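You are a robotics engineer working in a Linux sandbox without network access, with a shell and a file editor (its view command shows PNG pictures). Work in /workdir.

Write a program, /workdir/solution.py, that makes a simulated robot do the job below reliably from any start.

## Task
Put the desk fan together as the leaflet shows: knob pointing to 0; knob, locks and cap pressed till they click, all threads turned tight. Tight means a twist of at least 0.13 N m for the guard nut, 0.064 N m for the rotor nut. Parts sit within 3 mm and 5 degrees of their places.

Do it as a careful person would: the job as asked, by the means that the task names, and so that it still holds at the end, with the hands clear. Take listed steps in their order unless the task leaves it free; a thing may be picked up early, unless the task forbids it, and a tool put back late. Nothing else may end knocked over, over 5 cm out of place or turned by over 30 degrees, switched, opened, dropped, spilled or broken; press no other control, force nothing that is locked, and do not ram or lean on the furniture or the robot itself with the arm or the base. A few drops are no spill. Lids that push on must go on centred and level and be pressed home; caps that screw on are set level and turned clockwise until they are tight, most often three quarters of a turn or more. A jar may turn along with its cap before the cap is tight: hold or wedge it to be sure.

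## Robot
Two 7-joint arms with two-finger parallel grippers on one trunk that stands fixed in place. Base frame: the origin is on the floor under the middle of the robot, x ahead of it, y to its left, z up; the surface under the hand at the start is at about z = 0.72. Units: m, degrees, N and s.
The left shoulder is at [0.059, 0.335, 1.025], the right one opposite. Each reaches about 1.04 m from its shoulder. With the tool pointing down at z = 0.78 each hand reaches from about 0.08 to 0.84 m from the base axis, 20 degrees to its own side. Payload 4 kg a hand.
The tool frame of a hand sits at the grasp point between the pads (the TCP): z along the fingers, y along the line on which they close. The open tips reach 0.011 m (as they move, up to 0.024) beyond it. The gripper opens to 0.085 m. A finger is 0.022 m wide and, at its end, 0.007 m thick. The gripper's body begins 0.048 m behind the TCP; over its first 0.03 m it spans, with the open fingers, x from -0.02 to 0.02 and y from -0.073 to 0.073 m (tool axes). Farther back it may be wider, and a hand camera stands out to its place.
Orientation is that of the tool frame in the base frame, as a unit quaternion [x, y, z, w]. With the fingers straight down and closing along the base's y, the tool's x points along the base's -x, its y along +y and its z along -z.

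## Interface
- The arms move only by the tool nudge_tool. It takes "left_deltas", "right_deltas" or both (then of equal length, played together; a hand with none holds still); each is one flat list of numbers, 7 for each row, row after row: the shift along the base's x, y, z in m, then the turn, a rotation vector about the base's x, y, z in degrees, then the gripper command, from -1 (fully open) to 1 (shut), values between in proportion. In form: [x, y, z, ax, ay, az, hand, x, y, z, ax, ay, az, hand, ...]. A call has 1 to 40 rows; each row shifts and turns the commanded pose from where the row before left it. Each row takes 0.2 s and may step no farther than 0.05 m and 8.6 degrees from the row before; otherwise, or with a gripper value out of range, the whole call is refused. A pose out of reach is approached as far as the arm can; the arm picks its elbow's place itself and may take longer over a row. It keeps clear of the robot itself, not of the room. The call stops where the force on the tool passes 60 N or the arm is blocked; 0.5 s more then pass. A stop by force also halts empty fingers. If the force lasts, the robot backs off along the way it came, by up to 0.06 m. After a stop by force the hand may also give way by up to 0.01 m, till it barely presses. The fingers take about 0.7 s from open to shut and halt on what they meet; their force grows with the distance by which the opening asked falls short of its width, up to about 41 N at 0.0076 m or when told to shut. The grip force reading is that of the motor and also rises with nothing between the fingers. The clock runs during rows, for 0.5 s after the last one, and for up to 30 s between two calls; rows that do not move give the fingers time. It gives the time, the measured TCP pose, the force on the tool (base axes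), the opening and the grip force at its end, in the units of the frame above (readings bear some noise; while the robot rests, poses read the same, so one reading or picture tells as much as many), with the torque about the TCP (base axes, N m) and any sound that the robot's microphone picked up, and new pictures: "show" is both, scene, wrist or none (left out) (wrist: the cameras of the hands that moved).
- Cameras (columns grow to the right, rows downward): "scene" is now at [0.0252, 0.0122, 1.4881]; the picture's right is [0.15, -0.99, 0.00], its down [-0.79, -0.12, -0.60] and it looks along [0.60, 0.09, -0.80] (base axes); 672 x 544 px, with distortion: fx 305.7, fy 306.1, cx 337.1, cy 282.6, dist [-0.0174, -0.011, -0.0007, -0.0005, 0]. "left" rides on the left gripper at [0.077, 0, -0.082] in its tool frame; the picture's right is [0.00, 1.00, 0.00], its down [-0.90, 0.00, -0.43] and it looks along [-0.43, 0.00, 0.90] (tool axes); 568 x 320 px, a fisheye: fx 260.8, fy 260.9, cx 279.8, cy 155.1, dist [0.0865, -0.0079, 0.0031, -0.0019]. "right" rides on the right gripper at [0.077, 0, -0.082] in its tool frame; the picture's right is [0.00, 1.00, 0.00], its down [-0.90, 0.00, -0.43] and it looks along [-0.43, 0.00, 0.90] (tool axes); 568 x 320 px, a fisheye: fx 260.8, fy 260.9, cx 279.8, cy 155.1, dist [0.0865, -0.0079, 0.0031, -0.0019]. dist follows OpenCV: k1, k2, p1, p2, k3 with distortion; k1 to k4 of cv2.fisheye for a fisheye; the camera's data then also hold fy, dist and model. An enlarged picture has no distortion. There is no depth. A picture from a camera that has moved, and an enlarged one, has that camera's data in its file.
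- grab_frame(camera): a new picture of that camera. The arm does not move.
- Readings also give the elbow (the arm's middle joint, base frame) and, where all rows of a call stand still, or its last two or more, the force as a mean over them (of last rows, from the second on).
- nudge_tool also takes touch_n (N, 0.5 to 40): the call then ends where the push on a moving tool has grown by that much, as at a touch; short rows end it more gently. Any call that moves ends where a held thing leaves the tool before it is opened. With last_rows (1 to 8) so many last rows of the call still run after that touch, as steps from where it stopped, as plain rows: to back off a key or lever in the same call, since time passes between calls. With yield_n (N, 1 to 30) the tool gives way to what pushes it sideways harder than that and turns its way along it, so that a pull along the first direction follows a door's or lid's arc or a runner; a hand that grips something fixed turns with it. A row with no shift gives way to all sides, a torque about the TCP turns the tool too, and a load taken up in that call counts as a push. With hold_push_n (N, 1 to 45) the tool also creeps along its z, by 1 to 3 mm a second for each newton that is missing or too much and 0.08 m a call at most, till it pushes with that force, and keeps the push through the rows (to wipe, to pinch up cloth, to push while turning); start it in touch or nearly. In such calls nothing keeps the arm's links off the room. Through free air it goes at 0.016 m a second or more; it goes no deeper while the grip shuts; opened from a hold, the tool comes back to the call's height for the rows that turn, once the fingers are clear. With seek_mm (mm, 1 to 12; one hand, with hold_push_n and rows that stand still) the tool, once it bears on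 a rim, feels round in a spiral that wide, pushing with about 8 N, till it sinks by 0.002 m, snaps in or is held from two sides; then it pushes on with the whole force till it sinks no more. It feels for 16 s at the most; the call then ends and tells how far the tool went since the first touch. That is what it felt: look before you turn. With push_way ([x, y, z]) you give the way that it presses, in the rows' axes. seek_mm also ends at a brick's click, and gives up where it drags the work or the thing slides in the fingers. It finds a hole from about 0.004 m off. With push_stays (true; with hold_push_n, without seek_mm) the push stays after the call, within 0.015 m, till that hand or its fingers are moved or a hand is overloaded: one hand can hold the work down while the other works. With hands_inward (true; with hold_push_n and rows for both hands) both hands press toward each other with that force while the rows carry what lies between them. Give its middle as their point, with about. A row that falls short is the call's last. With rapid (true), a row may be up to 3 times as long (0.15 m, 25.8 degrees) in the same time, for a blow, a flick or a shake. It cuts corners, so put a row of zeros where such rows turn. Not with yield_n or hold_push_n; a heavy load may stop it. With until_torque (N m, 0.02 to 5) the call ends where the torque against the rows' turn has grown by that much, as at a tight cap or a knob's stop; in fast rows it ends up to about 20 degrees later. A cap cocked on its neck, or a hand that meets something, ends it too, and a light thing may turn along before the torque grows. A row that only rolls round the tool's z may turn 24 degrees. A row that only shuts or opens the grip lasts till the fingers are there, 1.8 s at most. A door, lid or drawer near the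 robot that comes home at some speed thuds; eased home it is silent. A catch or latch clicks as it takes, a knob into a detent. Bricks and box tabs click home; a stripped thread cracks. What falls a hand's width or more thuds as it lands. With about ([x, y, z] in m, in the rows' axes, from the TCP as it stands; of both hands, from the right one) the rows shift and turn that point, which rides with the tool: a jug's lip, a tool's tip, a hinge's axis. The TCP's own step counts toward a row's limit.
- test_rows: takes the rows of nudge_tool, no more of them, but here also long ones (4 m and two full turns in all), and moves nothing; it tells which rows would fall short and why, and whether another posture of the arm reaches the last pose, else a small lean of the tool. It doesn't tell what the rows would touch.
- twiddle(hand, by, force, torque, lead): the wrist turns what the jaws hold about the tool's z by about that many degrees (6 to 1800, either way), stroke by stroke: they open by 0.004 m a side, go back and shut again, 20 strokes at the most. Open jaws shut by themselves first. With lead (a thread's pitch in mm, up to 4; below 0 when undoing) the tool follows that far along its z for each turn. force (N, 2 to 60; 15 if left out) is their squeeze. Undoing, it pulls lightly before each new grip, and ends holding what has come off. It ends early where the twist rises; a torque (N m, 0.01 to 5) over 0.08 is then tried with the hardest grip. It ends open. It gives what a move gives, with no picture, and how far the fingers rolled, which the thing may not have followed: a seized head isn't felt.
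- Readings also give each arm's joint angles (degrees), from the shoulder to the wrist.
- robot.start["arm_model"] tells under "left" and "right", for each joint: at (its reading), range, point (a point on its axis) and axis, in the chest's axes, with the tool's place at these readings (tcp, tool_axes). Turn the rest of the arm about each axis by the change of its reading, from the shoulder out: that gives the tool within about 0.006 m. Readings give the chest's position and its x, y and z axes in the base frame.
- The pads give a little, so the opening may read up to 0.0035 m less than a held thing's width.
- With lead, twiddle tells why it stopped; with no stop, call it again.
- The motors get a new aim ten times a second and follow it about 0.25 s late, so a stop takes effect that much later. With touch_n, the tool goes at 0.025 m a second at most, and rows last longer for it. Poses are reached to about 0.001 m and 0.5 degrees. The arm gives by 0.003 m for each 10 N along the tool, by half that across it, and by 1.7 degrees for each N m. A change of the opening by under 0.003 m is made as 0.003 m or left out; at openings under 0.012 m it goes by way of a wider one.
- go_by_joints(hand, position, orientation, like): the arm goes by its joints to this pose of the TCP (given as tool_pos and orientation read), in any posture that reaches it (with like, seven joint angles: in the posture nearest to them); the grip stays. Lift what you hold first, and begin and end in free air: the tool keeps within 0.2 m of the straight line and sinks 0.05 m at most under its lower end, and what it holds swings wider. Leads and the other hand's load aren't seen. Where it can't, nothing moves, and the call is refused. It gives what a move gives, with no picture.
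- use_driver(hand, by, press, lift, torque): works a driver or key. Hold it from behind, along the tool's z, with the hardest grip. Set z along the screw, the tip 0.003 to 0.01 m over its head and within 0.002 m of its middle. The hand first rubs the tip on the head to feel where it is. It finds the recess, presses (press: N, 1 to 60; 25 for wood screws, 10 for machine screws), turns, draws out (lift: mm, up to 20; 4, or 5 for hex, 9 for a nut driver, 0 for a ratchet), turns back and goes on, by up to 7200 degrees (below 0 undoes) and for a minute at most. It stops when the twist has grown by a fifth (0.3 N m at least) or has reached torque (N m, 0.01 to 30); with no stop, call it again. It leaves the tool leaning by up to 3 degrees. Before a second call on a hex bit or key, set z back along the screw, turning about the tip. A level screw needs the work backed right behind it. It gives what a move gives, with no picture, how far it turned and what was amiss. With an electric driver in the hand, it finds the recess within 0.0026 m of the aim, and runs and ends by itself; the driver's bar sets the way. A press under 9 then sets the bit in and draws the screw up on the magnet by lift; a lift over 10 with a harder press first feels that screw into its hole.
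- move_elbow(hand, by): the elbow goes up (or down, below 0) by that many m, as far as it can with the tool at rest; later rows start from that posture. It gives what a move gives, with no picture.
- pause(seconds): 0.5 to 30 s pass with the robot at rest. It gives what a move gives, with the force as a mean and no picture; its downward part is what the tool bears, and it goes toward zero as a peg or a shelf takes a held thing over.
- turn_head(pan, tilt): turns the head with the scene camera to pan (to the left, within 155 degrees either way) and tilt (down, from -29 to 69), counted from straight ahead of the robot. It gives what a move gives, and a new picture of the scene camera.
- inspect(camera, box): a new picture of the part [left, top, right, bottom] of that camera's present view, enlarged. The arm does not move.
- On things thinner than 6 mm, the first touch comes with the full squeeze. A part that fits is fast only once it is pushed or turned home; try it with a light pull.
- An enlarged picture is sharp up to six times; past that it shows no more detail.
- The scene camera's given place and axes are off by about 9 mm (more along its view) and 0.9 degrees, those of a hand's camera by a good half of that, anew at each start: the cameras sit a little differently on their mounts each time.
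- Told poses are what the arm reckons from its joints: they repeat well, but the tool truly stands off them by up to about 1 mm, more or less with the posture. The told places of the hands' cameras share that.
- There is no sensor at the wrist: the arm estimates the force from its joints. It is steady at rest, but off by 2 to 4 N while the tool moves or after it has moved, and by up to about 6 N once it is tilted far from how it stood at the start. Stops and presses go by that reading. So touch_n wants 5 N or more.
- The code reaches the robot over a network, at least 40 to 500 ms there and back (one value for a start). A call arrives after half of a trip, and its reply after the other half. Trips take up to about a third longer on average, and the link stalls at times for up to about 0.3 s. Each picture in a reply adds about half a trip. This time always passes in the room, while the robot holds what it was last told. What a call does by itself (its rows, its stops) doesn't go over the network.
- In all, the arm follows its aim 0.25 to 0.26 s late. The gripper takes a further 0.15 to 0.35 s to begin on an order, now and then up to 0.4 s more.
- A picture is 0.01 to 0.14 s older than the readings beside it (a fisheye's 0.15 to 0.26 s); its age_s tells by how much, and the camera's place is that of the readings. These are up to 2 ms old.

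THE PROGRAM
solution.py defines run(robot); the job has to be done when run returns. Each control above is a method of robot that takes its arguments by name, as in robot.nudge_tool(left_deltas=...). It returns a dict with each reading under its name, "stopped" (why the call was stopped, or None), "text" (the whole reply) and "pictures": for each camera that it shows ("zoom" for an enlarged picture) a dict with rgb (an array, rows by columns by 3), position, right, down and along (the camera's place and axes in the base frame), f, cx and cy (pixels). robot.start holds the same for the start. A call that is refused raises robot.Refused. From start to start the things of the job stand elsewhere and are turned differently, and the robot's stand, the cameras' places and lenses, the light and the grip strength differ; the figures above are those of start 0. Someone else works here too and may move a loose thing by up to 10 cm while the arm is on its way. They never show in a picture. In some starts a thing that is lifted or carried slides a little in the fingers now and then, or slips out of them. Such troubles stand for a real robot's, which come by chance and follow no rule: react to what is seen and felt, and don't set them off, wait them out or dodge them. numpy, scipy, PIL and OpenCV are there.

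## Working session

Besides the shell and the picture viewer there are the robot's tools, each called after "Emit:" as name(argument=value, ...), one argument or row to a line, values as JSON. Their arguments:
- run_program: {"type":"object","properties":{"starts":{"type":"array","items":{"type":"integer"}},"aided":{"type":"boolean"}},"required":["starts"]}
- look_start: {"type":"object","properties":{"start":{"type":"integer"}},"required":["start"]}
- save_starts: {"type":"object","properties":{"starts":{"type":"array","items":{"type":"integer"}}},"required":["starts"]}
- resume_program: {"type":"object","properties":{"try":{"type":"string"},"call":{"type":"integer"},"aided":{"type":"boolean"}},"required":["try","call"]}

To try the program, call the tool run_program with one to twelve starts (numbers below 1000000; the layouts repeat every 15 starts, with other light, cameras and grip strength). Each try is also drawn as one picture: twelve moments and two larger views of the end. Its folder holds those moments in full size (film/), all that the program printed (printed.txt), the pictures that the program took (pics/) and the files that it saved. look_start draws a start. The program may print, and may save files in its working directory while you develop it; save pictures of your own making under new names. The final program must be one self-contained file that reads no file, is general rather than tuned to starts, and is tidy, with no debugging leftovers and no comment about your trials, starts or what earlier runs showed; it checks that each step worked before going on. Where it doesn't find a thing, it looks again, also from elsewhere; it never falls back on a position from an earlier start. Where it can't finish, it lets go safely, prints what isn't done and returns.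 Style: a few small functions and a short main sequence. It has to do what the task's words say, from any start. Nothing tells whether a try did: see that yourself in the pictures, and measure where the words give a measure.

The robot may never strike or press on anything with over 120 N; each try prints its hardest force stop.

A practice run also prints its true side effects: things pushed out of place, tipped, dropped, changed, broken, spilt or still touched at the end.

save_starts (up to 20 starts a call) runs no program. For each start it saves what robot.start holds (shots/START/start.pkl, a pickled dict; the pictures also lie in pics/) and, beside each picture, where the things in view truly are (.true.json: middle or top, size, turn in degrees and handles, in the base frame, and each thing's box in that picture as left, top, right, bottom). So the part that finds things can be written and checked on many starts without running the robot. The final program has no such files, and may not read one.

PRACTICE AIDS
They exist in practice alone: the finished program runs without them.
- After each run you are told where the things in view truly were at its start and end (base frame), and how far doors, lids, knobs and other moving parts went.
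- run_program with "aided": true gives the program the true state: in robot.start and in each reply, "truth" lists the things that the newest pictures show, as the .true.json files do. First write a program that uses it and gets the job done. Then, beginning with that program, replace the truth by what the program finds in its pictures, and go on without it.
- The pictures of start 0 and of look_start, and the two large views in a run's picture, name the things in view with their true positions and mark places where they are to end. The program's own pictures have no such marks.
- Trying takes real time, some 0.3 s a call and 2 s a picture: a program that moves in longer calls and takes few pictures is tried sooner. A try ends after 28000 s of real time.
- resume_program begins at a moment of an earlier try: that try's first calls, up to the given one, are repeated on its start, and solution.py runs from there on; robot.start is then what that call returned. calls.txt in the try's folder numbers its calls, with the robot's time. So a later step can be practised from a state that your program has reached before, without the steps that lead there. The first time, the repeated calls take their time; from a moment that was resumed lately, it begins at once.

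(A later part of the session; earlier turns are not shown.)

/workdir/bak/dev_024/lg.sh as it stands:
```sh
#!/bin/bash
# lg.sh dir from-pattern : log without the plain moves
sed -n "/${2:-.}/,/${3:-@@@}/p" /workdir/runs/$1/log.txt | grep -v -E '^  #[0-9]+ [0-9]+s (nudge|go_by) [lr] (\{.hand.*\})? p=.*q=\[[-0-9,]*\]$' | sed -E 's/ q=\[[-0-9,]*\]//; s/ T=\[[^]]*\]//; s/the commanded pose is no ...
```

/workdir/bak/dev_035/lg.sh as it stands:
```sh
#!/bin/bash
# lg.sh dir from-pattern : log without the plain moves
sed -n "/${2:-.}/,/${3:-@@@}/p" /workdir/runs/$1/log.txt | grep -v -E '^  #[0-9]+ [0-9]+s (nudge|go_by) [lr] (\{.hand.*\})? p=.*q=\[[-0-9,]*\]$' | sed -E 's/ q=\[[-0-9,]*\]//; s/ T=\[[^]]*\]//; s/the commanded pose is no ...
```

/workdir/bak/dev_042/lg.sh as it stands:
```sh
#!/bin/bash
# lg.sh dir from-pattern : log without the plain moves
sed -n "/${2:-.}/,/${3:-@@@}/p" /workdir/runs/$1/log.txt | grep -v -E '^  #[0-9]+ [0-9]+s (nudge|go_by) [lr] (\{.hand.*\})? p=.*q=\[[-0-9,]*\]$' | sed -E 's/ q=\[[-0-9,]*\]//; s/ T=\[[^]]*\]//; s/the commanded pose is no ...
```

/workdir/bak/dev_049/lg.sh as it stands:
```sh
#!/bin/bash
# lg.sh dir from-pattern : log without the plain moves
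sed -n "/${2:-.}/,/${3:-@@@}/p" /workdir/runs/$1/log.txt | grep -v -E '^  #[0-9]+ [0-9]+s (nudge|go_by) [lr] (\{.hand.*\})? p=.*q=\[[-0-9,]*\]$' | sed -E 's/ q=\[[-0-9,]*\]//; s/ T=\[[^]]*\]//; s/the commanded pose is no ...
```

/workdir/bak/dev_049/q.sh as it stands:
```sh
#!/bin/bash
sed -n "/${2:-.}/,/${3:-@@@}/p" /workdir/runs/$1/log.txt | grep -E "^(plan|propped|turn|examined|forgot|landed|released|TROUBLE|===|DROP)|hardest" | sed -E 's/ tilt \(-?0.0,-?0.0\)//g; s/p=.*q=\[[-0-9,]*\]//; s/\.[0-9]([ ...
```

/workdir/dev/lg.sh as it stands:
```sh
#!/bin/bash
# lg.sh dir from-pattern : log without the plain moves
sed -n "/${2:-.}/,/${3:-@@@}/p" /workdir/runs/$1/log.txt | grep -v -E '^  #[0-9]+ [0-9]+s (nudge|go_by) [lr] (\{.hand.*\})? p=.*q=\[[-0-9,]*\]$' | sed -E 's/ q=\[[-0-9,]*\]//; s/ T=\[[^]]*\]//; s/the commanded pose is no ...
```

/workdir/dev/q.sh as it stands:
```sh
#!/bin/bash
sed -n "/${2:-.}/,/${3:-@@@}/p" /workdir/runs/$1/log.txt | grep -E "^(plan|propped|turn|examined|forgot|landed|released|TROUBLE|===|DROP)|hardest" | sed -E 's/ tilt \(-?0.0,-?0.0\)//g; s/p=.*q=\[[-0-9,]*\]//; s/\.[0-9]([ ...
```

Emit:
run_program(
  starts=[400,401,402,403,404,405,406,407,408,409,410,411],
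)

```text
start 400: the program ran to its end; ended at 1371 s after 517 calls; force stops 0; side effects: none; picture: runs/053_start400/film.png
truly, at the start (base frame, m): desk fan base middle [0.607, -0.009, 0.798], turned 94.0 degrees; rear fan guard middle [0.552, 0.22, 0.753], turned -90.0 degrees; fan rotor middle [0.75, 0.255, 0.737], turned -45.0 degrees; front fan guard middle [0.562, -0.322, 0.748], turned -92.0 degrees; speed knob middle [0.785, -0.316, 0.732], turned -119.0 degrees; guard nut middle [0.705, 0.132, 0.731], turned -90.0 degrees; rotor nut middle [0.78, 0.132, 0.732], turned -90.0 degrees; guard lock middle [0.691, -0.268, 0.731], turned 169.0 degrees; guard lock middle [0.723, -0.316, 0.731], turned 123.0 degrees; guard lock middle [0.731, -0.245, 0.731], turned -96.0 degrees; guard lock middle [0.695, -0.426, 0.731], turned -122.0 degrees; centre cap middle [0.788, -0.413, 0.73], turned 51.0 degrees; cabinet top panel middle [0.534, -0.865, 0.74], turned -94.0 degrees; rotor draining tray middle [0.64, 0.22, 0.726], turned -90.0 degrees
truly, at the end (base frame, m): desk fan base middle [0.606, -0.008, 0.798], turned 95.0 degrees; rear fan guard middle [0.566, -0.011, 0.849], turned -85.0 degrees; fan rotor middle [0.566, -0.011, 0.855], turned -85.0 degrees; front fan guard middle [0.567, -0.011, 0.888], turned -85.0 degrees; speed knob middle [0.688, -0.002, 0.757], turned 95.0 degrees; guard nut middle [0.566, -0.011, 0.832], turned -61.0 degrees; rotor nut middle [0.566, -0.011, 0.876], turned -70.0 degrees; guard lock middle [0.636, 0.07, 0.877], turned -142.0 degrees; guard lock middle [0.648, -0.081, 0.877], turned 81.0 degrees; guard lock middle [0.485, 0.058, 0.877], turned -151.0 degrees; guard lock middle [0.497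, -0.092, 0.877], turned 3.0 degrees; centre cap middle [0.567, -0.011, 0.913], turned 130.0 degrees; right pink door pivot pin middle [0.708, 0.649, 0.866], slid to -0.0 (shut 0.0, open 0.008)
truly, parts that move: right pink door pivot pin slides from 0 (shut) to 8 (open) mm: -0 at the start, -0 to -0 on the way, -0 at the end; right orange door handle screw turns from 0 (shut) to 720 (open) degrees: 0 at the start, 0 to 0 on the way, 0 at the end; right orange cabinet door turns from 0 (shut) to 150 (open) degrees: 0 at the start, 0 to 0 on the way, 0 at the end
Trying again: the knob has yet to be turned to 0.
The fan is put together.

start 401: the program ran to its end; ended at 1399 s after 587 calls; force stops 0; side effects: none; picture: runs/053_start401/film.png
truly, at the start (base frame, m): desk fan base middle [0.486, 0.006, 0.798], turned -136.0 degrees; rear fan guard middle [0.502, 0.27, 0.753], turned -90.0 degrees; fan rotor middle [0.7, 0.305, 0.737], turned -45.0 degrees; front fan guard middle [0.502, -0.27, 0.748], turned -90.0 degrees; speed knob middle [0.724, -0.186, 0.732], turned -72.0 degrees; guard nut middle [0.655, 0.182, 0.731], turned -90.0 degrees; rotor nut middle [0.73, 0.182, 0.732], turned -90.0 degrees; guard lock middle [0.581, -0.405, 0.727], turned -100.0 degrees; guard lock middle [0.67, -0.251, 0.731], turned 56.0 degrees; guard lock middle [0.66, -0.378, 0.731], turned 95.0 degrees; guard lock middle [0.65, -0.351, 0.731], turned -90.0 degrees; centre cap middle [0.725, -0.31, 0.73], turned -90.0 degrees; guard draining tray middle [0.59, -0.27, 0.726], turned -90.0 degrees; rotor draining tray middle [0.59, 0.27, 0.726], turned -90.0 degrees; screwdriver middle [0.83, -0.469, 0.731], turned 84.0 degrees; desk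 fan leaflet middle [0.924, -0.173, 0.853], turned -85.0 degrees
truly, at the end (base frame, m): desk fan base middle [0.486, 0.007, 0.798], turned -137.0 degrees; rear fan guard middle [0.514, -0.022, 0.849], turned -137.0 degrees; fan rotor middle [0.514, -0.022, 0.855], turned -137.0 degrees; front fan guard middle [0.513, -0.022, 0.888], turned -47.0 degrees; speed knob middle [0.43, 0.067, 0.757], turned -137.0 degrees; guard nut middle [0.513, -0.022, 0.832], turned -76.0 degrees; rotor nut middle [0.513, -0.022, 0.876], turned -77.0 degrees; guard lock middle [0.621, -0.025, 0.877], turned -13.0 degrees; guard lock middle [0.517, 0.085, 0.877], turned -120.0 degrees; guard lock middle [0.407, -0.019, 0.877], turned 165.0 degrees; guard lock middle [0.511, -0.129, 0.877], turned 27.0 degrees; centre cap middle [0.513, -0.022, 0.913], turned -62.0 degrees; right pink door pivot pin middle [0.658, 0.699, 0.866], slid to -0.0 (shut 0.0, open 0.008); right pink door handle screw middle [0.691, 0.683, 0.884], turned to 0.0 degrees (shut 0.0, open 720.0); cabinet top panel middle [0.484, -0.815, 0.74], turned -94.0 degrees; rotor draining tray middle [0.592, 0.272, 0.726], turned -90.0 degrees
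truly, parts that move: right pink door pivot pin slides from 0 (shut) to 8 (open) mm: -0 at the start, -0 to -0 on the way, -0 at the end; right pink door handle screw turns from 0 (shut) to 720 (open) degrees: 0 at the start, 0 to 0 on the way, 0 at the end; left teal door pivot pin slides from 0 (shut) to 8 (open) mm: -0 at the start, -0 to -0 on the way, -0 at the end
Trying again: the front guard is not where it was.
Trying again: the part slipped out of the fingers.
The fan is put together.

start 402: the program ran to its end; ended at 1191 s after 474 calls; force stops 0; side effects: none; picture: runs/053_start402/film.png
truly, at the start (base frame, m): desk fan base middle [0.591, 0.096, 0.798], turned 113.0 degrees; rear fan guard middle [0.531, 0.374, 0.753], turned -91.0 degrees; fan rotor middle [0.729, 0.407, 0.737], turned -46.0 degrees; front fan guard middle [0.552, -0.17, 0.748], turned -90.0 degrees; speed knob middle [0.693, -0.078, 0.732], turned 127.0 degrees; guard nut middle [0.683, 0.285, 0.731], turned -91.0 degrees; rotor nut middle [0.758, 0.284, 0.732], turned -91.0 degrees; guard lock middle [0.737, -0.088, 0.731], turned -148.0 degrees; guard lock middle [0.737, -0.135, 0.731], turned 133.0 degrees; guard lock middle [0.759, -0.168, 0.731], turned -84.0 degrees; guard lock middle [0.724, -0.275, 0.731], turned -67.0 degrees; centre cap middle [0.731, -0.214, 0.73], turned 170.0 degrees; guard draining tray middle [0.64, -0.17, 0.726], turned -90.0 degrees; rotor draining tray middle [0.619, 0.374, 0.726], turned -91.0 degrees
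truly, at the end (base frame, m): desk fan base middle [0.59, 0.097, 0.798], turned 113.0 degrees; rear fan guard middle [0.553, 0.081, 0.849], turned -156.0 degrees; fan rotor middle [0.553, 0.081, 0.855], turned -66.0 degrees; front fan guard middle [0.554, 0.081, 0.888], turned -66.0 degrees; speed knob middle [0.665, 0.129, 0.757], turned 113.0 degrees; guard nut middle [0.553, 0.081, 0.832], turned -43.0 degrees; rotor nut middle [0.553, 0.081, 0.876], turned -81.0 degrees; guard lock middle [0.592, 0.181, 0.877], turned -109.0 degrees; guard lock middle [0.454, 0.12, 0.877], turned 84.0 degrees; guard lock middle [0.653, 0.042, 0.877], turned -121.0 degrees; guard lock middle [0.515, -0.019, 0.877], turned 46.0 degrees; centre cap middle [0.554, 0.081, 0.913], turned -167.0 degrees; cabinet top panel middle [0.534, -0.715, 0.74], turned -94.0 degrees; rotor draining tray middle [0.619, 0.374, 0.726], turned -91.0 degrees
truly, parts that move: right pink door pivot pin slides from 0 (shut) to 8 (open) mm: -0 at the start, -0 to -0 on the way, -0 at the end; right orange cabinet door turns from 0 (shut) to 150 (open) degrees: 0 at the start, 0 to 0 on the way, 0 at the end
The fan is put together.

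start 403: the program ran to its end; ended at 1675 s after 645 calls; force stops 0; side effects: none; picture: runs/053_start403/film.png
truly, at the start (base frame, m): desk fan base middle [0.604, 0.079, 0.798], turned 0.0 degrees; rear fan guard middle [0.484, 0.372, 0.753], turned -91.0 degrees; fan rotor middle [0.683, 0.402, 0.737], turned -46.0 degrees; front fan guard middle [0.502, -0.17, 0.748], turned -90.0 degrees; speed knob middle [0.734, -0.106, 0.732], turned -130.0 degrees; guard nut middle [0.635, 0.28, 0.731], turned -91.0 degrees; rotor nut middle [0.71, 0.278, 0.732], turned -91.0 degrees; guard lock middle [0.677, -0.105, 0.731], turned 80.0 degrees; guard lock middle [0.674, -0.14, 0.731], turned 52.0 degrees; guard lock middle [0.65, -0.197, 0.731], turned -90.0 degrees; guard lock middle [0.638, -0.267, 0.731], turned -4.0 degrees; centre cap middle [0.707, -0.266, 0.73], turned -96.0 degrees; guard draining tray middle [0.59, -0.17, 0.726], turned -90.0 degrees; rotor draining tray middle [0.572, 0.37, 0.726], turned -91.0 degrees; screwdriver middle [0.83, -0.369, 0.731], turned 84.0 degrees
truly, at the end (base frame, m): desk fan base middle [0.602, 0.08, 0.798], turned 0.0 degrees; rear fan guard middle [0.602, 0.12, 0.849], turned -90.0 degrees; fan rotor middle [0.603, 0.12, 0.855], turned -89.0 degrees; front fan guard middle [0.603, 0.12, 0.888], turned -90.0 degrees; speed knob middle [0.602, -0.002, 0.757], turned 0.0 degrees; guard nut middle [0.603, 0.12, 0.832], turned 171.0 degrees; rotor nut middle [0.603, 0.12, 0.876], turned -60.0 degrees; guard lock middle [0.678, 0.196, 0.877], turned 159.0 degrees; guard lock middle [0.526, 0.195, 0.877], turned 68.0 degrees; guard lock middle [0.678, 0.045, 0.877], turned 23.0 degrees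; guard lock middle [0.527, 0.044, 0.877], turned 12.0 degrees; centre cap middle [0.603, 0.12, 0.913], turned -141.0 degrees; cabinet top panel middle [0.484, -0.715, 0.74], turned -94.0 degrees; rotor draining tray middle [0.572, 0.37, 0.726], turned -91.0 degrees; right pink door pivot pin middle [0.658, 0.799, 0.866], slid to -0.0 (shut 0.0, open 0.008)
truly, parts that move: right pink door pivot pin slides from 0 (shut) to 8 (open) mm: -0 at the start, -0 to -0 on the way, -0 at the end; left pink door pivot pin slides from 0 (shut) to 8 (open) mm: -0 at the start, -0 to -0 on the way, -0 at the end; right orange cabinet door turns from 0 (shut) to 150 (open) degrees: 0 at the start, 0 to 0 on the way, 0 at the end
Trying again: the part slipped out of the fingers.
Trying again: the lock does not go on.
Trying again: the lock is not where it was.
The fan is put together.

start 404: the program ran to its end; ended at 1298 s after 485 calls; force stops 0; side effects: none; picture: runs/053_start404/film.png
truly, at the start (base frame, m): desk fan base middle [0.548, 0.1, 0.798], turned -126.0 degrees; rear fan guard middle [0.497, 0.364, 0.753], turned -89.0 degrees; fan rotor middle [0.694, 0.403, 0.737], turned -44.0 degrees; front fan guard middle [0.502, -0.17, 0.748], turned -90.0 degrees; speed knob middle [0.676, -0.068, 0.732], turned -52.0 degrees; guard nut middle [0.651, 0.279, 0.731], turned -89.0 degrees; rotor nut middle [0.726, 0.28, 0.732], turned -89.0 degrees; guard lock middle [0.629, -0.3, 0.727], turned 92.0 degrees; guard lock middle [0.65, -0.143, 0.731], turned -90.0 degrees; guard lock middle [0.65, -0.197, 0.731], turned -90.0 degrees; guard lock middle [0.65, -0.251, 0.731], turned -90.0 degrees; centre cap middle [0.716, -0.264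, 0.73], turned 142.0 degrees; guard draining tray middle [0.59, -0.17, 0.726], turned -90.0 degrees; rotor draining tray middle [0.585, 0.366, 0.726], turned -89.0 degrees; screwdriver middle [0.83, -0.369, 0.731], turned 84.0 degrees; desk fan leaflet middle [0.915, -0.091, 0.853], turned -89.0 degrees
truly, at the end (base frame, m): desk fan base middle [0.548, 0.1, 0.798], turned -126.0 degrees; rear fan guard middle [0.581, 0.077, 0.849], turned -126.0 degrees; fan rotor middle [0.581, 0.077, 0.855], turned -126.0 degrees; front fan guard middle [0.58, 0.077, 0.888], turned -36.0 degrees; speed knob middle [0.481, 0.148, 0.757], turned -123.0 degrees; guard nut middle [0.581, 0.077, 0.832], turned -42.0 degrees; rotor nut middle [0.581, 0.077, 0.876], turned -15.0 degrees; guard lock middle [0.475, 0.059, 0.877], turned 26.0 degrees; guard lock middle [0.686, 0.094, 0.877], turned -52.0 degrees; guard lock middle [0.563, 0.182, 0.877], turned -111.0 degrees; guard lock middle [0.598, -0.029, 0.877], turned 9.0 degrees; centre cap middle [0.58, 0.077, 0.913], turned -101.0 degrees; cabinet top panel middle [0.484, -0.715, 0.74], turned -94.0 degrees; rotor draining tray middle [0.585, 0.366, 0.726], turned -89.0 degrees; right pink door pivot pin middle [0.658, 0.799, 0.866], slid to -0.0 (shut 0.0, open 0.008)
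truly, parts that move: right pink door pivot pin slides from 0 (shut) to 8 (open) mm: -0 at the start, -0 to -0 on the way, -0 at the end; left teal door pivot pin slides from 0 (shut) to 8 (open) mm: -0 at the start, -0 to -0 on the way, -0 at the end; left pink door pivot pin slides from 0 (shut) to 8 (open) mm: -0 at the start, -0 to -0 on the way, -0 at the end
The fan is put together.

start 405: the program ran to its end; ended at 1474 s after 523 calls; force stops 0; side effects: none; picture: runs/053_start405/film.png
truly, at the start (base frame, m): desk fan base middle [0.557, 0.124, 0.798], turned -91.0 degrees; rear fan guard middle [0.486, 0.361, 0.753], turned -86.0 degrees; fan rotor middle [0.681, 0.409, 0.737], turned -41.0 degrees; front fan guard middle [0.502, -0.17, 0.748], turned -90.0 degrees; speed knob middle [0.725, -0.125, 0.732], turned -90.0 degrees; guard nut middle [0.644, 0.283, 0.731], turned -86.0 degrees; rotor nut middle [0.719, 0.288, 0.732], turned -86.0 degrees; guard lock middle [0.625, -0.089, 0.731], turned -94.0 degrees; guard lock middle [0.644, -0.198, 0.731], turned -29.0 degrees; guard lock middle [0.687, -0.278, 0.731], turned -84.0 degrees; guard lock middle [0.629, -0.248, 0.731], turned 120.0 degrees; centre cap middle [0.744, -0.213, 0.73], turned 90.0 degrees; guard draining tray middle [0.59, -0.17, 0.726], turned -90.0 degrees; screwdriver middle [0.83, -0.369, 0.731], turned 84.0 degrees; rotor draining tray middle [0.574, 0.367, 0.726], turned -86.0 degrees
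truly, at the end (base frame, m): desk fan base middle [0.557, 0.126, 0.798], turned -92.0 degrees; rear fan guard middle [0.597, 0.124, 0.849], turned -92.0 degrees; fan rotor middle [0.597, 0.124, 0.855], turned -92.0 degrees; front fan guard middle [0.597, 0.125, 0.888], turned -92.0 degrees; speed knob middle [0.475, 0.129, 0.757], turned -92.0 degrees; guard nut middle [0.597, 0.124, 0.832], turned -179.0 degrees; rotor nut middle [0.597, 0.124, 0.876], turned -63.0 degrees; guard lock middle [0.676, 0.197, 0.877], turned -22.0 degrees; guard lock middle [0.525, 0.203, 0.877], turned -30.0 degrees; guard lock middle [0.518, 0.052, 0.877], turned -42.0 degrees; guard lock middle [0.67, 0.045, 0.877], turned 133.0 degrees; centre cap middle [0.597, 0.125, 0.913], turned 117.0 degrees; cabinet top panel middle [0.484, -0.715, 0.74], turned -94.0 degrees; rotor draining tray middle [0.574, 0.367, 0.726], turned -86.0 degrees; right pink door pivot pin middle [0.658, 0.799, 0.866], slid to -0.0 (shut 0.0, open 0.008)
truly, parts that move: right pink door pivot pin slides from 0 (shut) to 8 (open) mm: -0 at the start, -0 to -0 on the way, -0 at the end; left teal door pivot pin slides from 0 (shut) to 8 (open) mm: -0 at the start, -0 to -0 on the way, -0 at the end; left pink door pivot pin slides from 0 (shut) to 8 (open) mm: -0 at the start, -0 to -0 on the way, -0 at the end; right orange cabinet door turns from 0 (shut) to 150 (open) degrees: 0 at the start, 0 to 0 on the way, 0 at the end
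Trying again: the guard nut does not get tight.
Trying again: the lock is not where it was.
The fan is put together.

start 406: the program ran to its end; ended at 1289 s after 484 calls; force stops 0; side effects: none; picture: runs/053_start406/film.png
truly, at the start (base frame, m): desk fan base middle [0.589, 0.054, 0.798], turned -3.0 degrees; rear fan guard middle [0.55, 0.314, 0.753], turned -92.0 degrees; fan rotor middle [0.749, 0.343, 0.737], turned -47.0 degrees; front fan guard middle [0.549, -0.222, 0.748], turned -90.0 degrees; speed knob middle [0.747, -0.13, 0.732], turned -52.0 degrees; guard nut middle [0.701, 0.222, 0.731], turned -92.0 degrees; rotor nut middle [0.776, 0.219, 0.732], turned -92.0 degrees; guard lock middle [0.636, -0.356, 0.727], turned 145.0 degrees; guard lock middle [0.731, -0.203, 0.731], turned -10.0 degrees; guard lock middle [0.697, -0.248, 0.731], turned -90.0 degrees; guard lock middle [0.694, -0.283, 0.731], turned 47.0 degrees; centre cap middle [0.778, -0.296, 0.73], turned -150.0 degrees; rotor draining tray middle [0.638, 0.312, 0.726], turned -92.0 degrees; guard draining tray middle [0.637, -0.221, 0.726], turned -90.0 degrees
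truly, at the end (base frame, m): desk fan base middle [0.588, 0.055, 0.798], turned -4.0 degrees; rear fan guard middle [0.591, 0.095, 0.849], turned -94.0 degrees; fan rotor middle [0.591, 0.095, 0.855], turned -94.0 degrees; front fan guard middle [0.591, 0.096, 0.888], turned -94.0 degrees; speed knob middle [0.583, -0.027, 0.757], turned -3.0 degrees; guard nut middle [0.591, 0.095, 0.832], turned -176.0 degrees; rotor nut middle [0.591, 0.095, 0.876], turned -64.0 degrees; guard lock middle [0.51, 0.025, 0.877], turned 97.0 degrees; guard lock middle [0.661, 0.014, 0.877], turned 75.0 degrees; guard lock middle [0.521, 0.176, 0.877], turned -107.0 degrees; guard lock middle [0.672, 0.165, 0.877], turned 89.0 degrees; centre cap middle [0.591, 0.096, 0.913], turned -108.0 degrees; cabinet top panel middle [0.534, -0.765, 0.74], turned -94.0 degrees; right pink door pivot pin middle [0.708, 0.749, 0.866], slid to -0.0 (shut 0.0, open 0.008)
truly, parts that move: right pink door pivot pin slides from 0 (shut) to 8 (open) mm: -0 at the start, -0 to -0 on the way, -0 at the end; right orange cabinet door turns from 0 (shut) to 150 (open) degrees: 0 at the start, 0 to 0 on the way, 0 at the end
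The fan is put together.

start 407: the program ran to its end; ended at 1296 s after 538 calls; force stops 0; side effects: none; picture: runs/053_start407/film.png
truly, at the start (base frame, m): desk fan base middle [0.575, 0.019, 0.798], turned 89.0 degrees; rear fan guard middle [0.528, 0.311, 0.753], turned -88.0 degrees; fan rotor middle [0.724, 0.354, 0.737], turned -43.0 degrees; front fan guard middle [0.552, -0.237, 0.748], turned -87.0 degrees; speed knob middle [0.787, -0.147, 0.732], turned -77.0 degrees; guard nut middle [0.685, 0.229, 0.731], turned -88.0 degrees; rotor nut middle [0.759, 0.232, 0.732], turned -88.0 degrees; guard lock middle [0.74, -0.218, 0.731], turned 35.0 degrees; guard lock middle [0.679, -0.172, 0.731], turned -73.0 degrees; guard lock middle [0.671, -0.228, 0.731], turned 4.0 degrees; guard lock middle [0.731, -0.163, 0.731], turned 162.0 degrees; centre cap middle [0.808, -0.249, 0.73], turned -50.0 degrees; rotor draining tray middle [0.616, 0.314, 0.726], turned -88.0 degrees; guard draining tray middle [0.64, -0.231, 0.726], turned -87.0 degrees
truly, at the end (base frame, m): desk fan base middle [0.574, 0.02, 0.798], turned 89.0 degrees; rear fan guard middle [0.534, 0.02, 0.849], turned -91.0 degrees; fan rotor middle [0.534, 0.02, 0.855], turned -91.0 degrees; front fan guard middle [0.534, 0.02, 0.888], turned -91.0 degrees; speed knob middle [0.656, 0.019, 0.757], turned 89.0 degrees; guard nut middle [0.534, 0.021, 0.832], turned -51.0 degrees; rotor nut middle [0.534, 0.021, 0.876], turned -76.0 degrees; guard lock middle [0.609, -0.056, 0.877], turned -3.0 degrees; guard lock middle [0.457, -0.054, 0.877], turned -28.0 degrees; guard lock middle [0.46, 0.097, 0.877], turned -28.0 degrees; guard lock middle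 [0.611, 0.095, 0.877], turned -156.0 degrees; centre cap middle [0.534, 0.02, 0.913], turned -7.0 degrees; cabinet top panel middle [0.534, -0.765, 0.74], turned -94.0 degrees; rotor draining tray middle [0.616, 0.314, 0.726], turned -88.0 degrees; right pink door pivot pin middle [0.708, 0.749, 0.866], slid to -0.0 (shut 0.0, open 0.008)
truly, parts that move: right pink door pivot pin slides from 0 (shut) to 8 (open) mm: -0 at the start, -0 to -0 on the way, -0 at the end; right orange cabinet door turns from 0 (shut) to 150 (open) degrees: 0 at the start, 0 to 0 on the way, 0 at the end
Trying again: the knob has yet to be turned to 0.
Trying again: the lock is not where it was.
The fan is put together.

start 408: the program ran to its end; ended at 1351 s after 526 calls; force stops 0; side effects: none; picture: runs/053_start408/film.png
truly, at the start (base frame, m): desk fan base middle [0.603, 0.0, 0.798], turned 77.0 degrees; rear fan guard middle [0.493, 0.237, 0.753], turned -89.0 degrees; fan rotor middle [0.69, 0.277, 0.737], turned -44.0 degrees; front fan guard middle [0.502, -0.27, 0.748], turned -90.0 degrees; speed knob middle [0.728, -0.194, 0.732], turned -113.0 degrees; guard nut middle [0.648, 0.153, 0.731], turned -89.0 degrees; rotor nut middle [0.723, 0.154, 0.732], turned -89.0 degrees; guard lock middle [0.676, -0.285, 0.731], turned 146.0 degrees; guard lock middle [0.627, -0.246, 0.731], turned -69.0 degrees; guard lock middle [0.629, -0.315, 0.731], turned 8.0 degrees; guard lock middle [0.661, -0.409, 0.727], turned 107.0 degrees; centre cap middle [0.725, -0.31, 0.73], turned -90.0 degrees; guard draining tray middle [0.59, -0.27, 0.726], turned -90.0 degrees; rotor draining tray middle [0.581, 0.239, 0.726], turned -89.0 degrees
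truly, at the end (base frame, m): desk fan base middle [0.603, 0.001, 0.798], turned 76.0 degrees; rear fan guard middle [0.564, 0.011, 0.849], turned -104.0 degrees; fan rotor middle [0.564, 0.011, 0.855], turned -104.0 degrees; front fan guard middle [0.565, 0.011, 0.888], turned -104.0 degrees; speed knob middle [0.682, -0.018, 0.757], turned 77.0 degrees; guard nut middle [0.564, 0.011, 0.832], turned 161.0 degrees; rotor nut middle [0.564, 0.011, 0.876], turned -74.0 degrees; guard lock middle [0.656, 0.067, 0.877], turned -178.0 degrees; guard lock middle [0.509, 0.103, 0.877], turned -67.0 degrees; guard lock middle [0.62, -0.08, 0.877], turned 100.0 degrees; guard lock middle [0.473, -0.044, 0.877], turned -131.0 degrees; centre cap middle [0.565, 0.011, 0.913], turned -59.0 degrees; right pink door pivot pin middle [0.658, 0.699, 0.866], slid to -0.0 (shut 0.0, open 0.008); guard draining tray middle [0.59, -0.27, 0.726], turned -90.0 degrees; cabinet top panel middle [0.484, -0.815, 0.74], turned -94.0 degrees
truly, parts that move: right pink door pivot pin slides from 0 (shut) to 8 (open) mm: -0 at the start, -0 to -0 on the way, -0 at the end; right orange door handle screw turns from 0 (shut) to 720 (open) degrees: 0 at the start, 0 to 0 on the way, 0 at the end
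Trying again: the knob has yet to be turned to 0.
The fan is put together.

start 409: the program ran to its end; ended at 1156 s after 489 calls; force stops 0; side effects: none; picture: runs/053_start409/film.png
truly, at the start (base frame, m): desk fan base middle [0.515, 0.122, 0.798], turned -94.0 degrees; rear fan guard middle [0.488, 0.356, 0.753], turned -86.0 degrees; fan rotor middle [0.683, 0.404, 0.737], turned -41.0 degrees; front fan guard middle [0.494, -0.158, 0.748], turned -89.0 degrees; speed knob middle [0.651, -0.062, 0.732], turned -30.0 degrees; guard nut middle [0.646, 0.278, 0.731], turned -86.0 degrees; rotor nut middle [0.721, 0.283, 0.732], turned -86.0 degrees; guard lock middle [0.679, -0.126, 0.731], turned -160.0 degrees; guard lock middle [0.617, -0.192, 0.731], turned -175.0 degrees; guard lock middle [0.671, -0.167, 0.731], turned 136.0 degrees; guard lock middle [0.625, -0.239, 0.731], turned 136.0 degrees; centre cap middle [0.688, -0.249, 0.73], turned -154.0 degrees; guard draining tray middle [0.582, -0.156, 0.726], turned -89.0 degrees; rotor draining tray middle [0.576, 0.362, 0.726], turned -86.0 degrees; desk fan leaflet middle [0.921, -0.095, 0.853], turned -88.0 degrees
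truly, at the end (base frame, m): desk fan base middle [0.516, 0.123, 0.798], turned -94.0 degrees; rear fan guard middle [0.556, 0.12, 0.849], turned -94.0 degrees; fan rotor middle [0.556, 0.12, 0.855], turned -94.0 degrees; front fan guard middle [0.555, 0.12, 0.888], turned -94.0 degrees; speed knob middle [0.434, 0.128, 0.757], turned -93.0 degrees; guard nut middle [0.556, 0.12, 0.832], turned 171.0 degrees; rotor nut middle [0.556, 0.12, 0.876], turned -18.0 degrees; guard lock middle [0.626, 0.04, 0.877], turned -178.0 degrees; guard lock middle [0.636, 0.191, 0.877], turned -105.0 degrees; guard lock middle [0.485, 0.2, 0.877], turned 116.0 degrees; guard lock middle [0.475, 0.049, 0.877], turned 177.0 degrees; centre cap middle [0.555, 0.12, 0.913], turned 156.0 degrees; cabinet top panel middle [0.484, -0.715, 0.74], turned -94.0 degrees; rotor draining tray middle [0.576, 0.362, 0.726], turned -86.0 degrees; right pink door pivot pin middle [0.658, 0.799, 0.866], slid to -0.0 (shut 0.0, open 0.008)
truly, parts that move: right pink door pivot pin slides from 0 (shut) to 8 (open) mm: -0 at the start, -0 to -0 on the way, -0 at the end; left pink door pivot pin slides from 0 (shut) to 8 (open) mm: -0 at the start, -0 to -0 on the way, -0 at the end
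The fan is put together.

start 410: the program ran to its end; ended at 1296 s after 546 calls; force stops 0; side effects: none; picture: runs/053_start410/film.png
truly, at the start (base frame, m): desk fan base middle [0.585, 0.096, 0.798], turned -32.0 degrees; rear fan guard middle [0.552, 0.37, 0.753], turned -90.0 degrees; fan rotor middle [0.75, 0.405, 0.737], turned -45.0 degrees; front fan guard middle [0.552, -0.17, 0.748], turned -90.0 degrees; speed knob middle [0.771, -0.071, 0.732], turned -45.0 degrees; guard nut middle [0.705, 0.282, 0.731], turned -90.0 degrees; rotor nut middle [0.78, 0.282, 0.732], turned -90.0 degrees; guard lock middle [0.673, -0.093, 0.731], turned -166.0 degrees; guard lock middle [0.756, -0.3, 0.727], turned -129.0 degrees; guard lock middle [0.615, -0.304, 0.727], turned 111.0 degrees; guard lock middle [0.718, -0.133, 0.731], turned -70.0 degrees; centre cap middle [0.796, -0.242, 0.73], turned 153.0 degrees; guard draining tray middle [0.64, -0.17, 0.726], turned -90.0 degrees; rotor draining tray middle [0.64, 0.37, 0.726], turned -90.0 degrees
truly, at the end (base frame, m): desk fan base middle [0.585, 0.098, 0.798], turned -33.0 degrees; rear fan guard middle [0.606, 0.132, 0.849], turned -123.0 degrees; fan rotor middle [0.607, 0.132, 0.855], turned -122.0 degrees; front fan guard middle [0.606, 0.132, 0.888], turned -33.0 degrees; speed knob middle [0.54, 0.029, 0.757], turned -33.0 degrees; guard nut middle [0.606, 0.132, 0.832], turned 169.0 degrees; rotor nut middle [0.606, 0.132, 0.876], turned -63.0 degrees; guard lock middle [0.711, 0.155, 0.877], turned -123.0 degrees; guard lock middle [0.502, 0.109, 0.877], turned 168.0 degrees; guard lock middle [0.629, 0.027, 0.877], turned 121.0 degrees; guard lock middle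 [0.583, 0.236, 0.877], turned -87.0 degrees; centre cap middle [0.606, 0.132, 0.913], turned -164.0 degrees; cabinet top panel middle [0.534, -0.715, 0.74], turned -94.0 degrees; rotor draining tray middle [0.64, 0.37, 0.726], turned -90.0 degrees
truly, parts that move: left pink door pivot pin slides from 0 (shut) to 8 (open) mm: -0 at the start, -0 to -0 on the way, -0 at the end; right orange cabinet door turns from 0 (shut) to 150 (open) degrees: 0 at the start, 0 to 0 on the way, 0 at the end; right pink door pivot pin slides from 0 (shut) to 8 (open) mm: -0 at the start, -0 to -0 on the way, -0 at the end; right orange door handle screw turns from 0 (shut) to 720 (open) degrees: 0 at the start, 0 to 0 on the way, 0 at the end
Trying again: the part slipped out of the fingers.
The fan is put together.

start 411: the program ran to its end; ended at 1145 s after 482 calls; force stops 0; side effects: none; picture: runs/053_start411/film.png
truly, at the start (base frame, m): desk fan base middle [0.564, 0.043, 0.798], turned -77.0 degrees; rear fan guard middle [0.498, 0.299, 0.753], turned -86.0 degrees; fan rotor middle [0.693, 0.349, 0.737], turned -41.0 degrees; front fan guard middle [0.494, -0.229, 0.748], turned -89.0 degrees; speed knob middle [0.728, -0.155, 0.732], turned 0.0 degrees; guard nut middle [0.658, 0.223, 0.731], turned -86.0 degrees; rotor nut middle [0.732, 0.229, 0.732], turned -86.0 degrees; guard lock middle [0.626, -0.232, 0.731], turned 68.0 degrees; guard lock middle [0.635, -0.272, 0.731], turned -20.0 degrees; guard lock middle [0.674, -0.202, 0.731], turned 163.0 degrees; guard lock middle [0.644, -0.306, 0.731], turned -89.0 degrees; centre cap middle [0.74, -0.256, 0.73], turned -121.0 degrees; guard draining tray middle [0.582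, -0.227, 0.726], turned -89.0 degrees; rotor draining tray middle [0.586, 0.305, 0.726], turned -86.0 degrees
truly, at the end (base frame, m): desk fan base middle [0.563, 0.043, 0.798], turned -77.0 degrees; rear fan guard middle [0.602, 0.052, 0.849], turned -77.0 degrees; fan rotor middle [0.602, 0.052, 0.855], turned -77.0 degrees; front fan guard middle [0.602, 0.053, 0.888], turned -77.0 degrees; speed knob middle [0.484, 0.025, 0.757], turned -78.0 degrees; guard nut middle [0.602, 0.052, 0.832], turned 159.0 degrees; rotor nut middle [0.602, 0.052, 0.876], turned -17.0 degrees; guard lock middle [0.659, 0.143, 0.877], turned 6.0 degrees; guard lock middle [0.546, -0.038, 0.877], turned 38.0 degrees; guard lock middle [0.693, -0.004, 0.877], turned 163.0 degrees; guard lock middle [0.511, 0.109, 0.877], turned -120.0 degrees; centre cap middle [0.602, 0.053, 0.913], turned -93.0 degrees; cabinet top panel middle [0.484, -0.765, 0.74], turned -94.0 degrees; right pink door pivot pin middle [0.658, 0.749, 0.866], slid to -0.0 (shut 0.0, open 0.008); right pink door handle screw middle [0.691, 0.733, 0.884], turned to 0.0 degrees (shut 0.0, open 720.0); rotor draining tray middle [0.586, 0.305, 0.726], turned -86.0 degrees
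truly, parts that move: right pink door pivot pin slides from 0 (shut) to 8 (open) mm: -0 at the start, -0 to -0 on the way, -0 at the end; right pink door handle screw turns from 0 (shut) to 720 (open) degrees: 0 at the start, 0 to 0 on the way, 0 at the end; right orange cabinet door turns from 0 (shut) to 150 (open) degrees: 0 at the start, 0 to 0 on the way, 0 at the end
The fan is put together.
```

```bash
cd /workdir/dev; for s in 400 401 402 403 404 405 406 407 408 409 410 411; do echo $s $(grep -E "^released knob|^pressed knob" /workdir/runs/053_start$s/log.txt | sed -E 's/ tilt.*//; s/released knob//; s/pressed knob/P/; s/clicks//'); done; echo; W=230 ./lg.sh 053_start405 "=== s1" "=== s2" | grep -v "^fit" | tail -22 | cut -c1-230
```

```text
400 (-0.2,-0.3,0.8) yaw 0.5 (0.0,-0.3,0.6) yaw -0.1 P [-0.4 -0. -0.5] [-3. 1. 33.] N 1
401 (-0.1,0.1,0.9) yaw -0.2 P [-0.2 0.4 -2. ] [-2. -1. 26.] N 1
402 (0.2,-0.0,0.6) yaw 0.3 P [ 0.2 -0.2 -1.5] [-2. 1. 25.] N 1
403 (0.1,0.1,1.1) yaw -0.1 P [-0.2 -0.5 -2.6] [-2. -1. 24.] N 1
404 (0.3,-0.1,1.2) yaw 1.7 P [-0.8 0.4 -2.1] [-1. -2. 22.] N 1
405 (-0.3,-0.4,1.0) yaw -0.2 P [-0.3 -1. -2.6] [-3. -2. 26.] N 1
406 (0.5,0.2,1.2) yaw 0.4 P [ 0.3 0.2 -2.4] [-3. -2. 28.] N 1
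407 (0.1,-0.3,1.1) yaw -0.1 (-0.0,-0.5,1.1) yaw 0.1 P [-1. 0. -2.3] [-2. -1. 31.] N 1
408 (0.4,0.1,0.5) yaw 0.1 (0.2,-0.1,0.2) yaw 0.5 P [ 0.5 -0.2 -0.7] [-3. -1. 30.] N 1
409 (0.2,0.2,1.0) yaw -0.4 P [ 0.4 0.9 -0.7] [-1. -2. 38.] N 1
410 (-0.1,0.4,1.1) yaw 0.1 P [-0.3 0.1 -1.7] [-2. -1. 20.] N 1
411 (0.0,-0.2,0.9) yaw -0.2 P [-0.3 -0.3 -2.6] [-1. -4. 30.] N 1

  #154 358s nudge l {'touch_n': 6} p=[594.6,124.9,862.2] h=-16.1 F=[-0.9,-1.8,-0.9] w=46.4 g=41.2
  #155 359s nudge l {'touch_n': 6} p=[595.1,124.4,858.5] h=-16.1 F=[1.0,-2.5,-3.3] w=46.4 g=41.2 stopped in row 3 (left hand): the force on the tool changed by as much as was asked; the commanded pose now lies on the row's line, a
landed guard nut (0, 0) 10.9 off [0.3 0.2]
  #158 363s nudge l {'touch_n': 6} p=[594.6,123.9,862.7] h=-16.6 F=[1.3,-1.3,1.2] w=46.4 g=41.0
  #160 366s nudge l {'touch_n': 6} p=[595.4,123.8,862.5] h=-16.1 F=[-0.4,-0.6,0.6] w=46.4 g=41.4
  #161 368s nudge l {'touch_n': 6} p=[595.5,124.5,858.5] h=-16.1 F=[-1.6,-0.7,-0.2] w=46.4 g=41.2 stopped in row 6 (left hand): the force on the tool changed by as much as was asked; the commanded pose now lies on the row's line, 
landed guard nut (0, 0) 8.7 off [0.1 0.1]
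released guard nut (-0.0,0.1,8.8) yaw 0.3 tilt (-0.3,-0.3)
  #167 440s twidd l {'hand': 'left','by': 1440,'torque': 0.1,'lead': 1.5} p=[596.3,124.0,858.2] h=142.8 F=[-2.5,0.4,0.7] w=68.4 g=0.2 fingers rolled: 920.0 strokes: 6
  #168 502s twidd l {'hand': 'left','by': 1440,'torque': 0.1,'lead': 1.5} p=[596.7,123.8,857.9] h=152.9 F=[-1.6,-0.3,0.5] w=69.6 g=0.0 fingers rolled: 710.0 strokes: 5
  #169 538s twidd l {'hand': 'left','by': 1440,'torque': 0.1,'lead': 1.5} p=[597.4,124.6,864.9] h=-27.0 F=[-0.5,-2.1,1.1] w=10.7 g=42.1 fingers rolled: 180.0 strokes: 2 stopped: the grip shut on nothing
  #171 547s nudge l {'hold_push_n': 16,'until_torque': 0.35} p=[598.1,123.1,864.8] h=-46.6 F=[-3.5,-0.7,15.7] w=11.3 g=41.9
tightened (-0.7,0.7,1.3) yaw 17.0 tilt (-0.3,-0.0)
TROUBLE the guard nut does not get tight 173
fan rear guard (596.0,124.7,819.8) yaw -1.1 tilt (0.0,0.0) 0.67
  #184 572s nudge l {'touch_n': 7} p=[595.5,124.5,851.3] h=-21.7 F=[-0.8,-1.8,-0.3] w=59.2 g=0.1
  #186 605s twidd l {'hand': 'left','by': 1440,'torque': 0.1,'lead': 1.5} p=[595.9,124.3,851.6] h=-129.3 F=[-1.1,0.4,0.2] w=70.5 g=0.0 fingers rolled: 333.0 strokes: 4 stopped: the twist at the wrist rose to the torque asked for
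  #188 609s nudge l {'hold_push_n': 16,'until_torque': 0.35} p=[595.8,124.4,851.5] h=-131.8 F=[-0.8,-0.7,-1.4] w=46.4 g=41.1 stopped in row 4 (left hand): the torque grew by the amount asked; 
tightened (-0.7,0.4,0.8) yaw 3.6 tilt (-0.6,0.5)
fan rear guard (595.9,124.8,819.5) yaw -1.1 tilt (0.0,0.0) 0.66
=== s2 call 194 t=618
=== s10 call 519 t=1464
```

View /workdir/runs/053_start404/film.png

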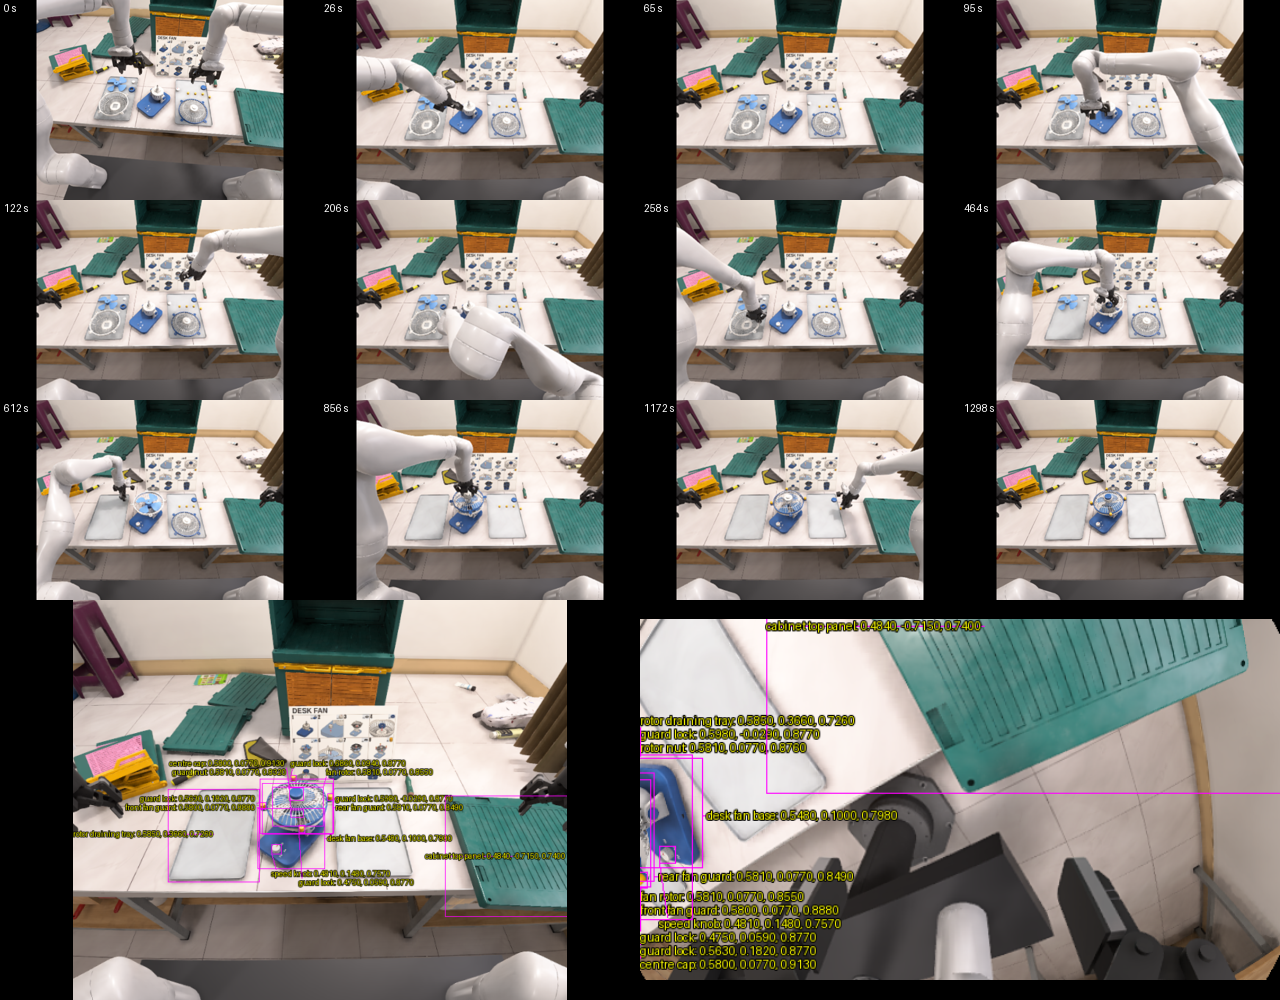

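```bash
cd /workdir/dev; W=130 ./q.sh 053_start403 "=== s5" "=== s9" | head -50; grep -n -B12 -A3 "TROUBLE the lock does not go on" /workdir/runs/053_start403/log.txt | grep -E "^[0-9]+.(fit|TROU)" | cut -c1-170
```

```text
=== s5 call 266 t=863
plan lock cost 0.01 right open 30 lean 20 roll -13 6 strain 0.00 0.00 room 18.9 4.5 seat yaw 45 at (650,-197,724) yaw -0.0
TROUBLE the part slipped out of the fingers 279
examined lock (684,-234,723) yaw -0.0 tilt 0 score 0.85 ring 0.34 end 0.80 True
plan lock cost 0.07 right open 30 lean 20 roll -40 6 strain 0.00 0.00 room 4.0 4.5 seat yaw 75 at (684,-234,723) yaw -0.0
landed lock (0, 0) 7.8 off [-0.3  0.1]
landed lock (0, 0) 8.0 off [0.4 0.2]
landed lock (1, 0) 7.7 off [-0.3  0.2]
landed lock (-1, 0) 8.7 off [0.2 0.1]
landed lock (0, 1) 8.8 off [0.4 0.3]
landed lock (0, -1) 8.9 off [0.2 0.3]
TROUBLE the lock does not go on 350
examined lock (677,-230,730) yaw -27.7 tilt (50,-26) tilt 91 score 0.76 ring 0.25 end 0.67 False
examined lock (677,-229,730) yaw -27.4 tilt (50,-26) tilt 93 score 0.75 ring 0.28 end -0.58 False
plan turn lock 1.5 right lean -10 roll -37 width 16 at (677,-229,730) yaw -27.4 tilt (50,-26)
turn to lean 63 roll 41 room 10 (588,-127,732) yaw 61.2 tilt (7,18)
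examined lock (588,-131,723) yaw -0.0 tilt 0 score 0.90 ring 0.36 end 0.95 True
plan lock cost 0.21 left open 30 lean 20 roll -23 -28 strain 0.21 0.00 room 5.3 4.5 seat yaw 15 at (673,-140,724) yaw -0.0
landed lock (0, 0) 1.1 off [ 0.8 -0.2]
released lock (0,-0,1) yaw 0.3 tilt (-0,0)
=== s6 call 448 t=1280
plan lock cost 0.37 right open 30 lean 20 roll 74 11 strain 0.16 0.00 room 3.9 3.5 seat yaw -30 at (637,-267,723) yaw -0.0
TROUBLE the lock is not where it was 453
examined lock (550,-217,724) yaw -0.0 tilt 0 score 0.95 ring 0.27 end -1.00 True
plan lock cost 0.01 right open 30 lean 20 roll -14 6 strain 0.00 0.00 room 24.2 4.5 seat yaw 45 at (550,-217,724) yaw -0.0
landed lock (0, 0) 1.3 off [ 0.5 -0. ]
released lock (0,-0,1) yaw -0.1 tilt (-0,0)
=== s7 call 512 t=1437
plan lock cost 0.42 left open 30 lean 20 roll 11 -20 strain 0.00 0.00 room 16.5 4.1 seat yaw -15 at (588,-131,723) yaw -0.0
landed lock (0, 0) 1.8 off [ 0.4 -0.7]
released lock (0,-0,1) yaw -0.1 tilt (-0,0)
=== s8 call 559 t=1524
plan lock cost 0.55 left open 30 lean 20 roll 5 58 strain 0.00 0.00 room 13.6 4.1 seat yaw 75 at (676,-104,724) yaw 0.0
landed lock (0, 0) 0.7 off [0.7 0. ]
released lock (0,-0,1) yaw 0.1 tilt (-0,0)
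=== s9 call 599 t=1590
497-fit f0343_07_lock 0.58 (525.0,43.9,879.1) yaw 75.6 tilt (0.7,0.9) moved [0.1, 0.2, 0.9] -0.0
501-fit f0346_08_lock 0.59 (526.1,41.2,883.6) yaw 75.6 tilt (-0.0,0.1) moved [0.0, -0.1, 0.0] 0.0
502-fit f0346_09_lock 0.59 (526.0,41.2,883.4) yaw 75.6 tilt (0.3,0.4) moved [-0.1, -0.1, -0.1] 0.0
505-fit f0349_10_lock 0.56 (526.4,42.1,878.3) yaw 75.1 tilt (-0.2,-0.4) moved [-0.1, 0.2, 0.0] -0.0
506-fit f0349_11_lock 0.57 (526.5,42.2,878.8) yaw 75.1 tilt (0.1,-0.1) moved [-0.0, 0.3, 0.5] -0.0
509:TROUBLE the lock does not go on 350
```

```bash
cd /workdir/dev; for s in 401 405 407 410; do echo "-- $s"; grep -E "^(plan|propped|turn|examined|forgot|TROUBLE|===)" /workdir/runs/053_start$s/log.txt | grep -B1 -A4 "TROUBLE the [fpl]" | sed -E 's/ tilt \(-?0.0,-?0.0\)//g; s/\.[0-9]([,)])/\1/g; s/ (open|roll).*seat yaw [-0-9]+//' | cut -c1-130; done
```

```text
-- 401
plan front guard cost 0.01 right at (502,-270,724) yaw -0.2
TROUBLE the front guard is not where it was 264
plan front guard cost 0.01 right at (524,-271,723) yaw -0.8 tilt (0,-0)
=== s5 call 297 t=857
plan lock cost 0.23 right at (650,-351,724) yaw -0.0
=== s6 call 336 t=940
plan lock cost 0.50 right at (671,-251,724) yaw 0.0
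TROUBLE the part slipped out of the fingers 348
examined lock (532,-294,730) yaw -159.3 tilt (-53,-20) tilt 95 score 0.85 ring 0.73 end -0.73 False
examined lock (532,-294,731) yaw -158.9 tilt (-53,-20) tilt 95 score 0.83 ring 0.72 end -0.74 False
plan turn lock 7.0 right lean -0 roll 16 width 16 at (532,-294,731) yaw -158.9 tilt (-53,-20)
turn to lean 0 roll 20 room 15 (442,201,733) yaw -105.6 tilt (-15,-55)
-- 405
plan lock cost 0.95 right at (686,-278,724) yaw 0.0
TROUBLE the lock is not where it was 423
examined lock (682,-221,724) yaw 0.0 tilt 0 score 0.89 ring 0.06 end 1.00 True
plan lock cost 0.01 right at (682,-221,724) yaw 0.0
=== s9 call 477 t=1384
plan cap cost 0.41 right at (743,-213,724) yaw 0.0
-- 407
plan lock cost 0.69 right at (740,-218,724) yaw -0.0
TROUBLE the lock is not where it was 437
examined lock (723,-311,724) yaw 0.0 tilt 0 score 0.93 ring 0.29 end -1.00 True
plan lock cost 0.68 right at (723,-311,724) yaw 0.0
=== s9 call 495 t=1233
plan cap cost 0.41 right at (806,-249,724) yaw -0.0
-- 410
plan rear guard cost 0.00 left at (553,370,724) yaw 0.2
TROUBLE the part slipped out of the fingers 117
plan rear guard cost 0.00 left at (553,364,723) yaw 0.9
=== s1 call 151 t=281
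plan guard nut cost 0.38 left at (708,282,724) yaw -0.1
=== s2 call 188 t=518
```

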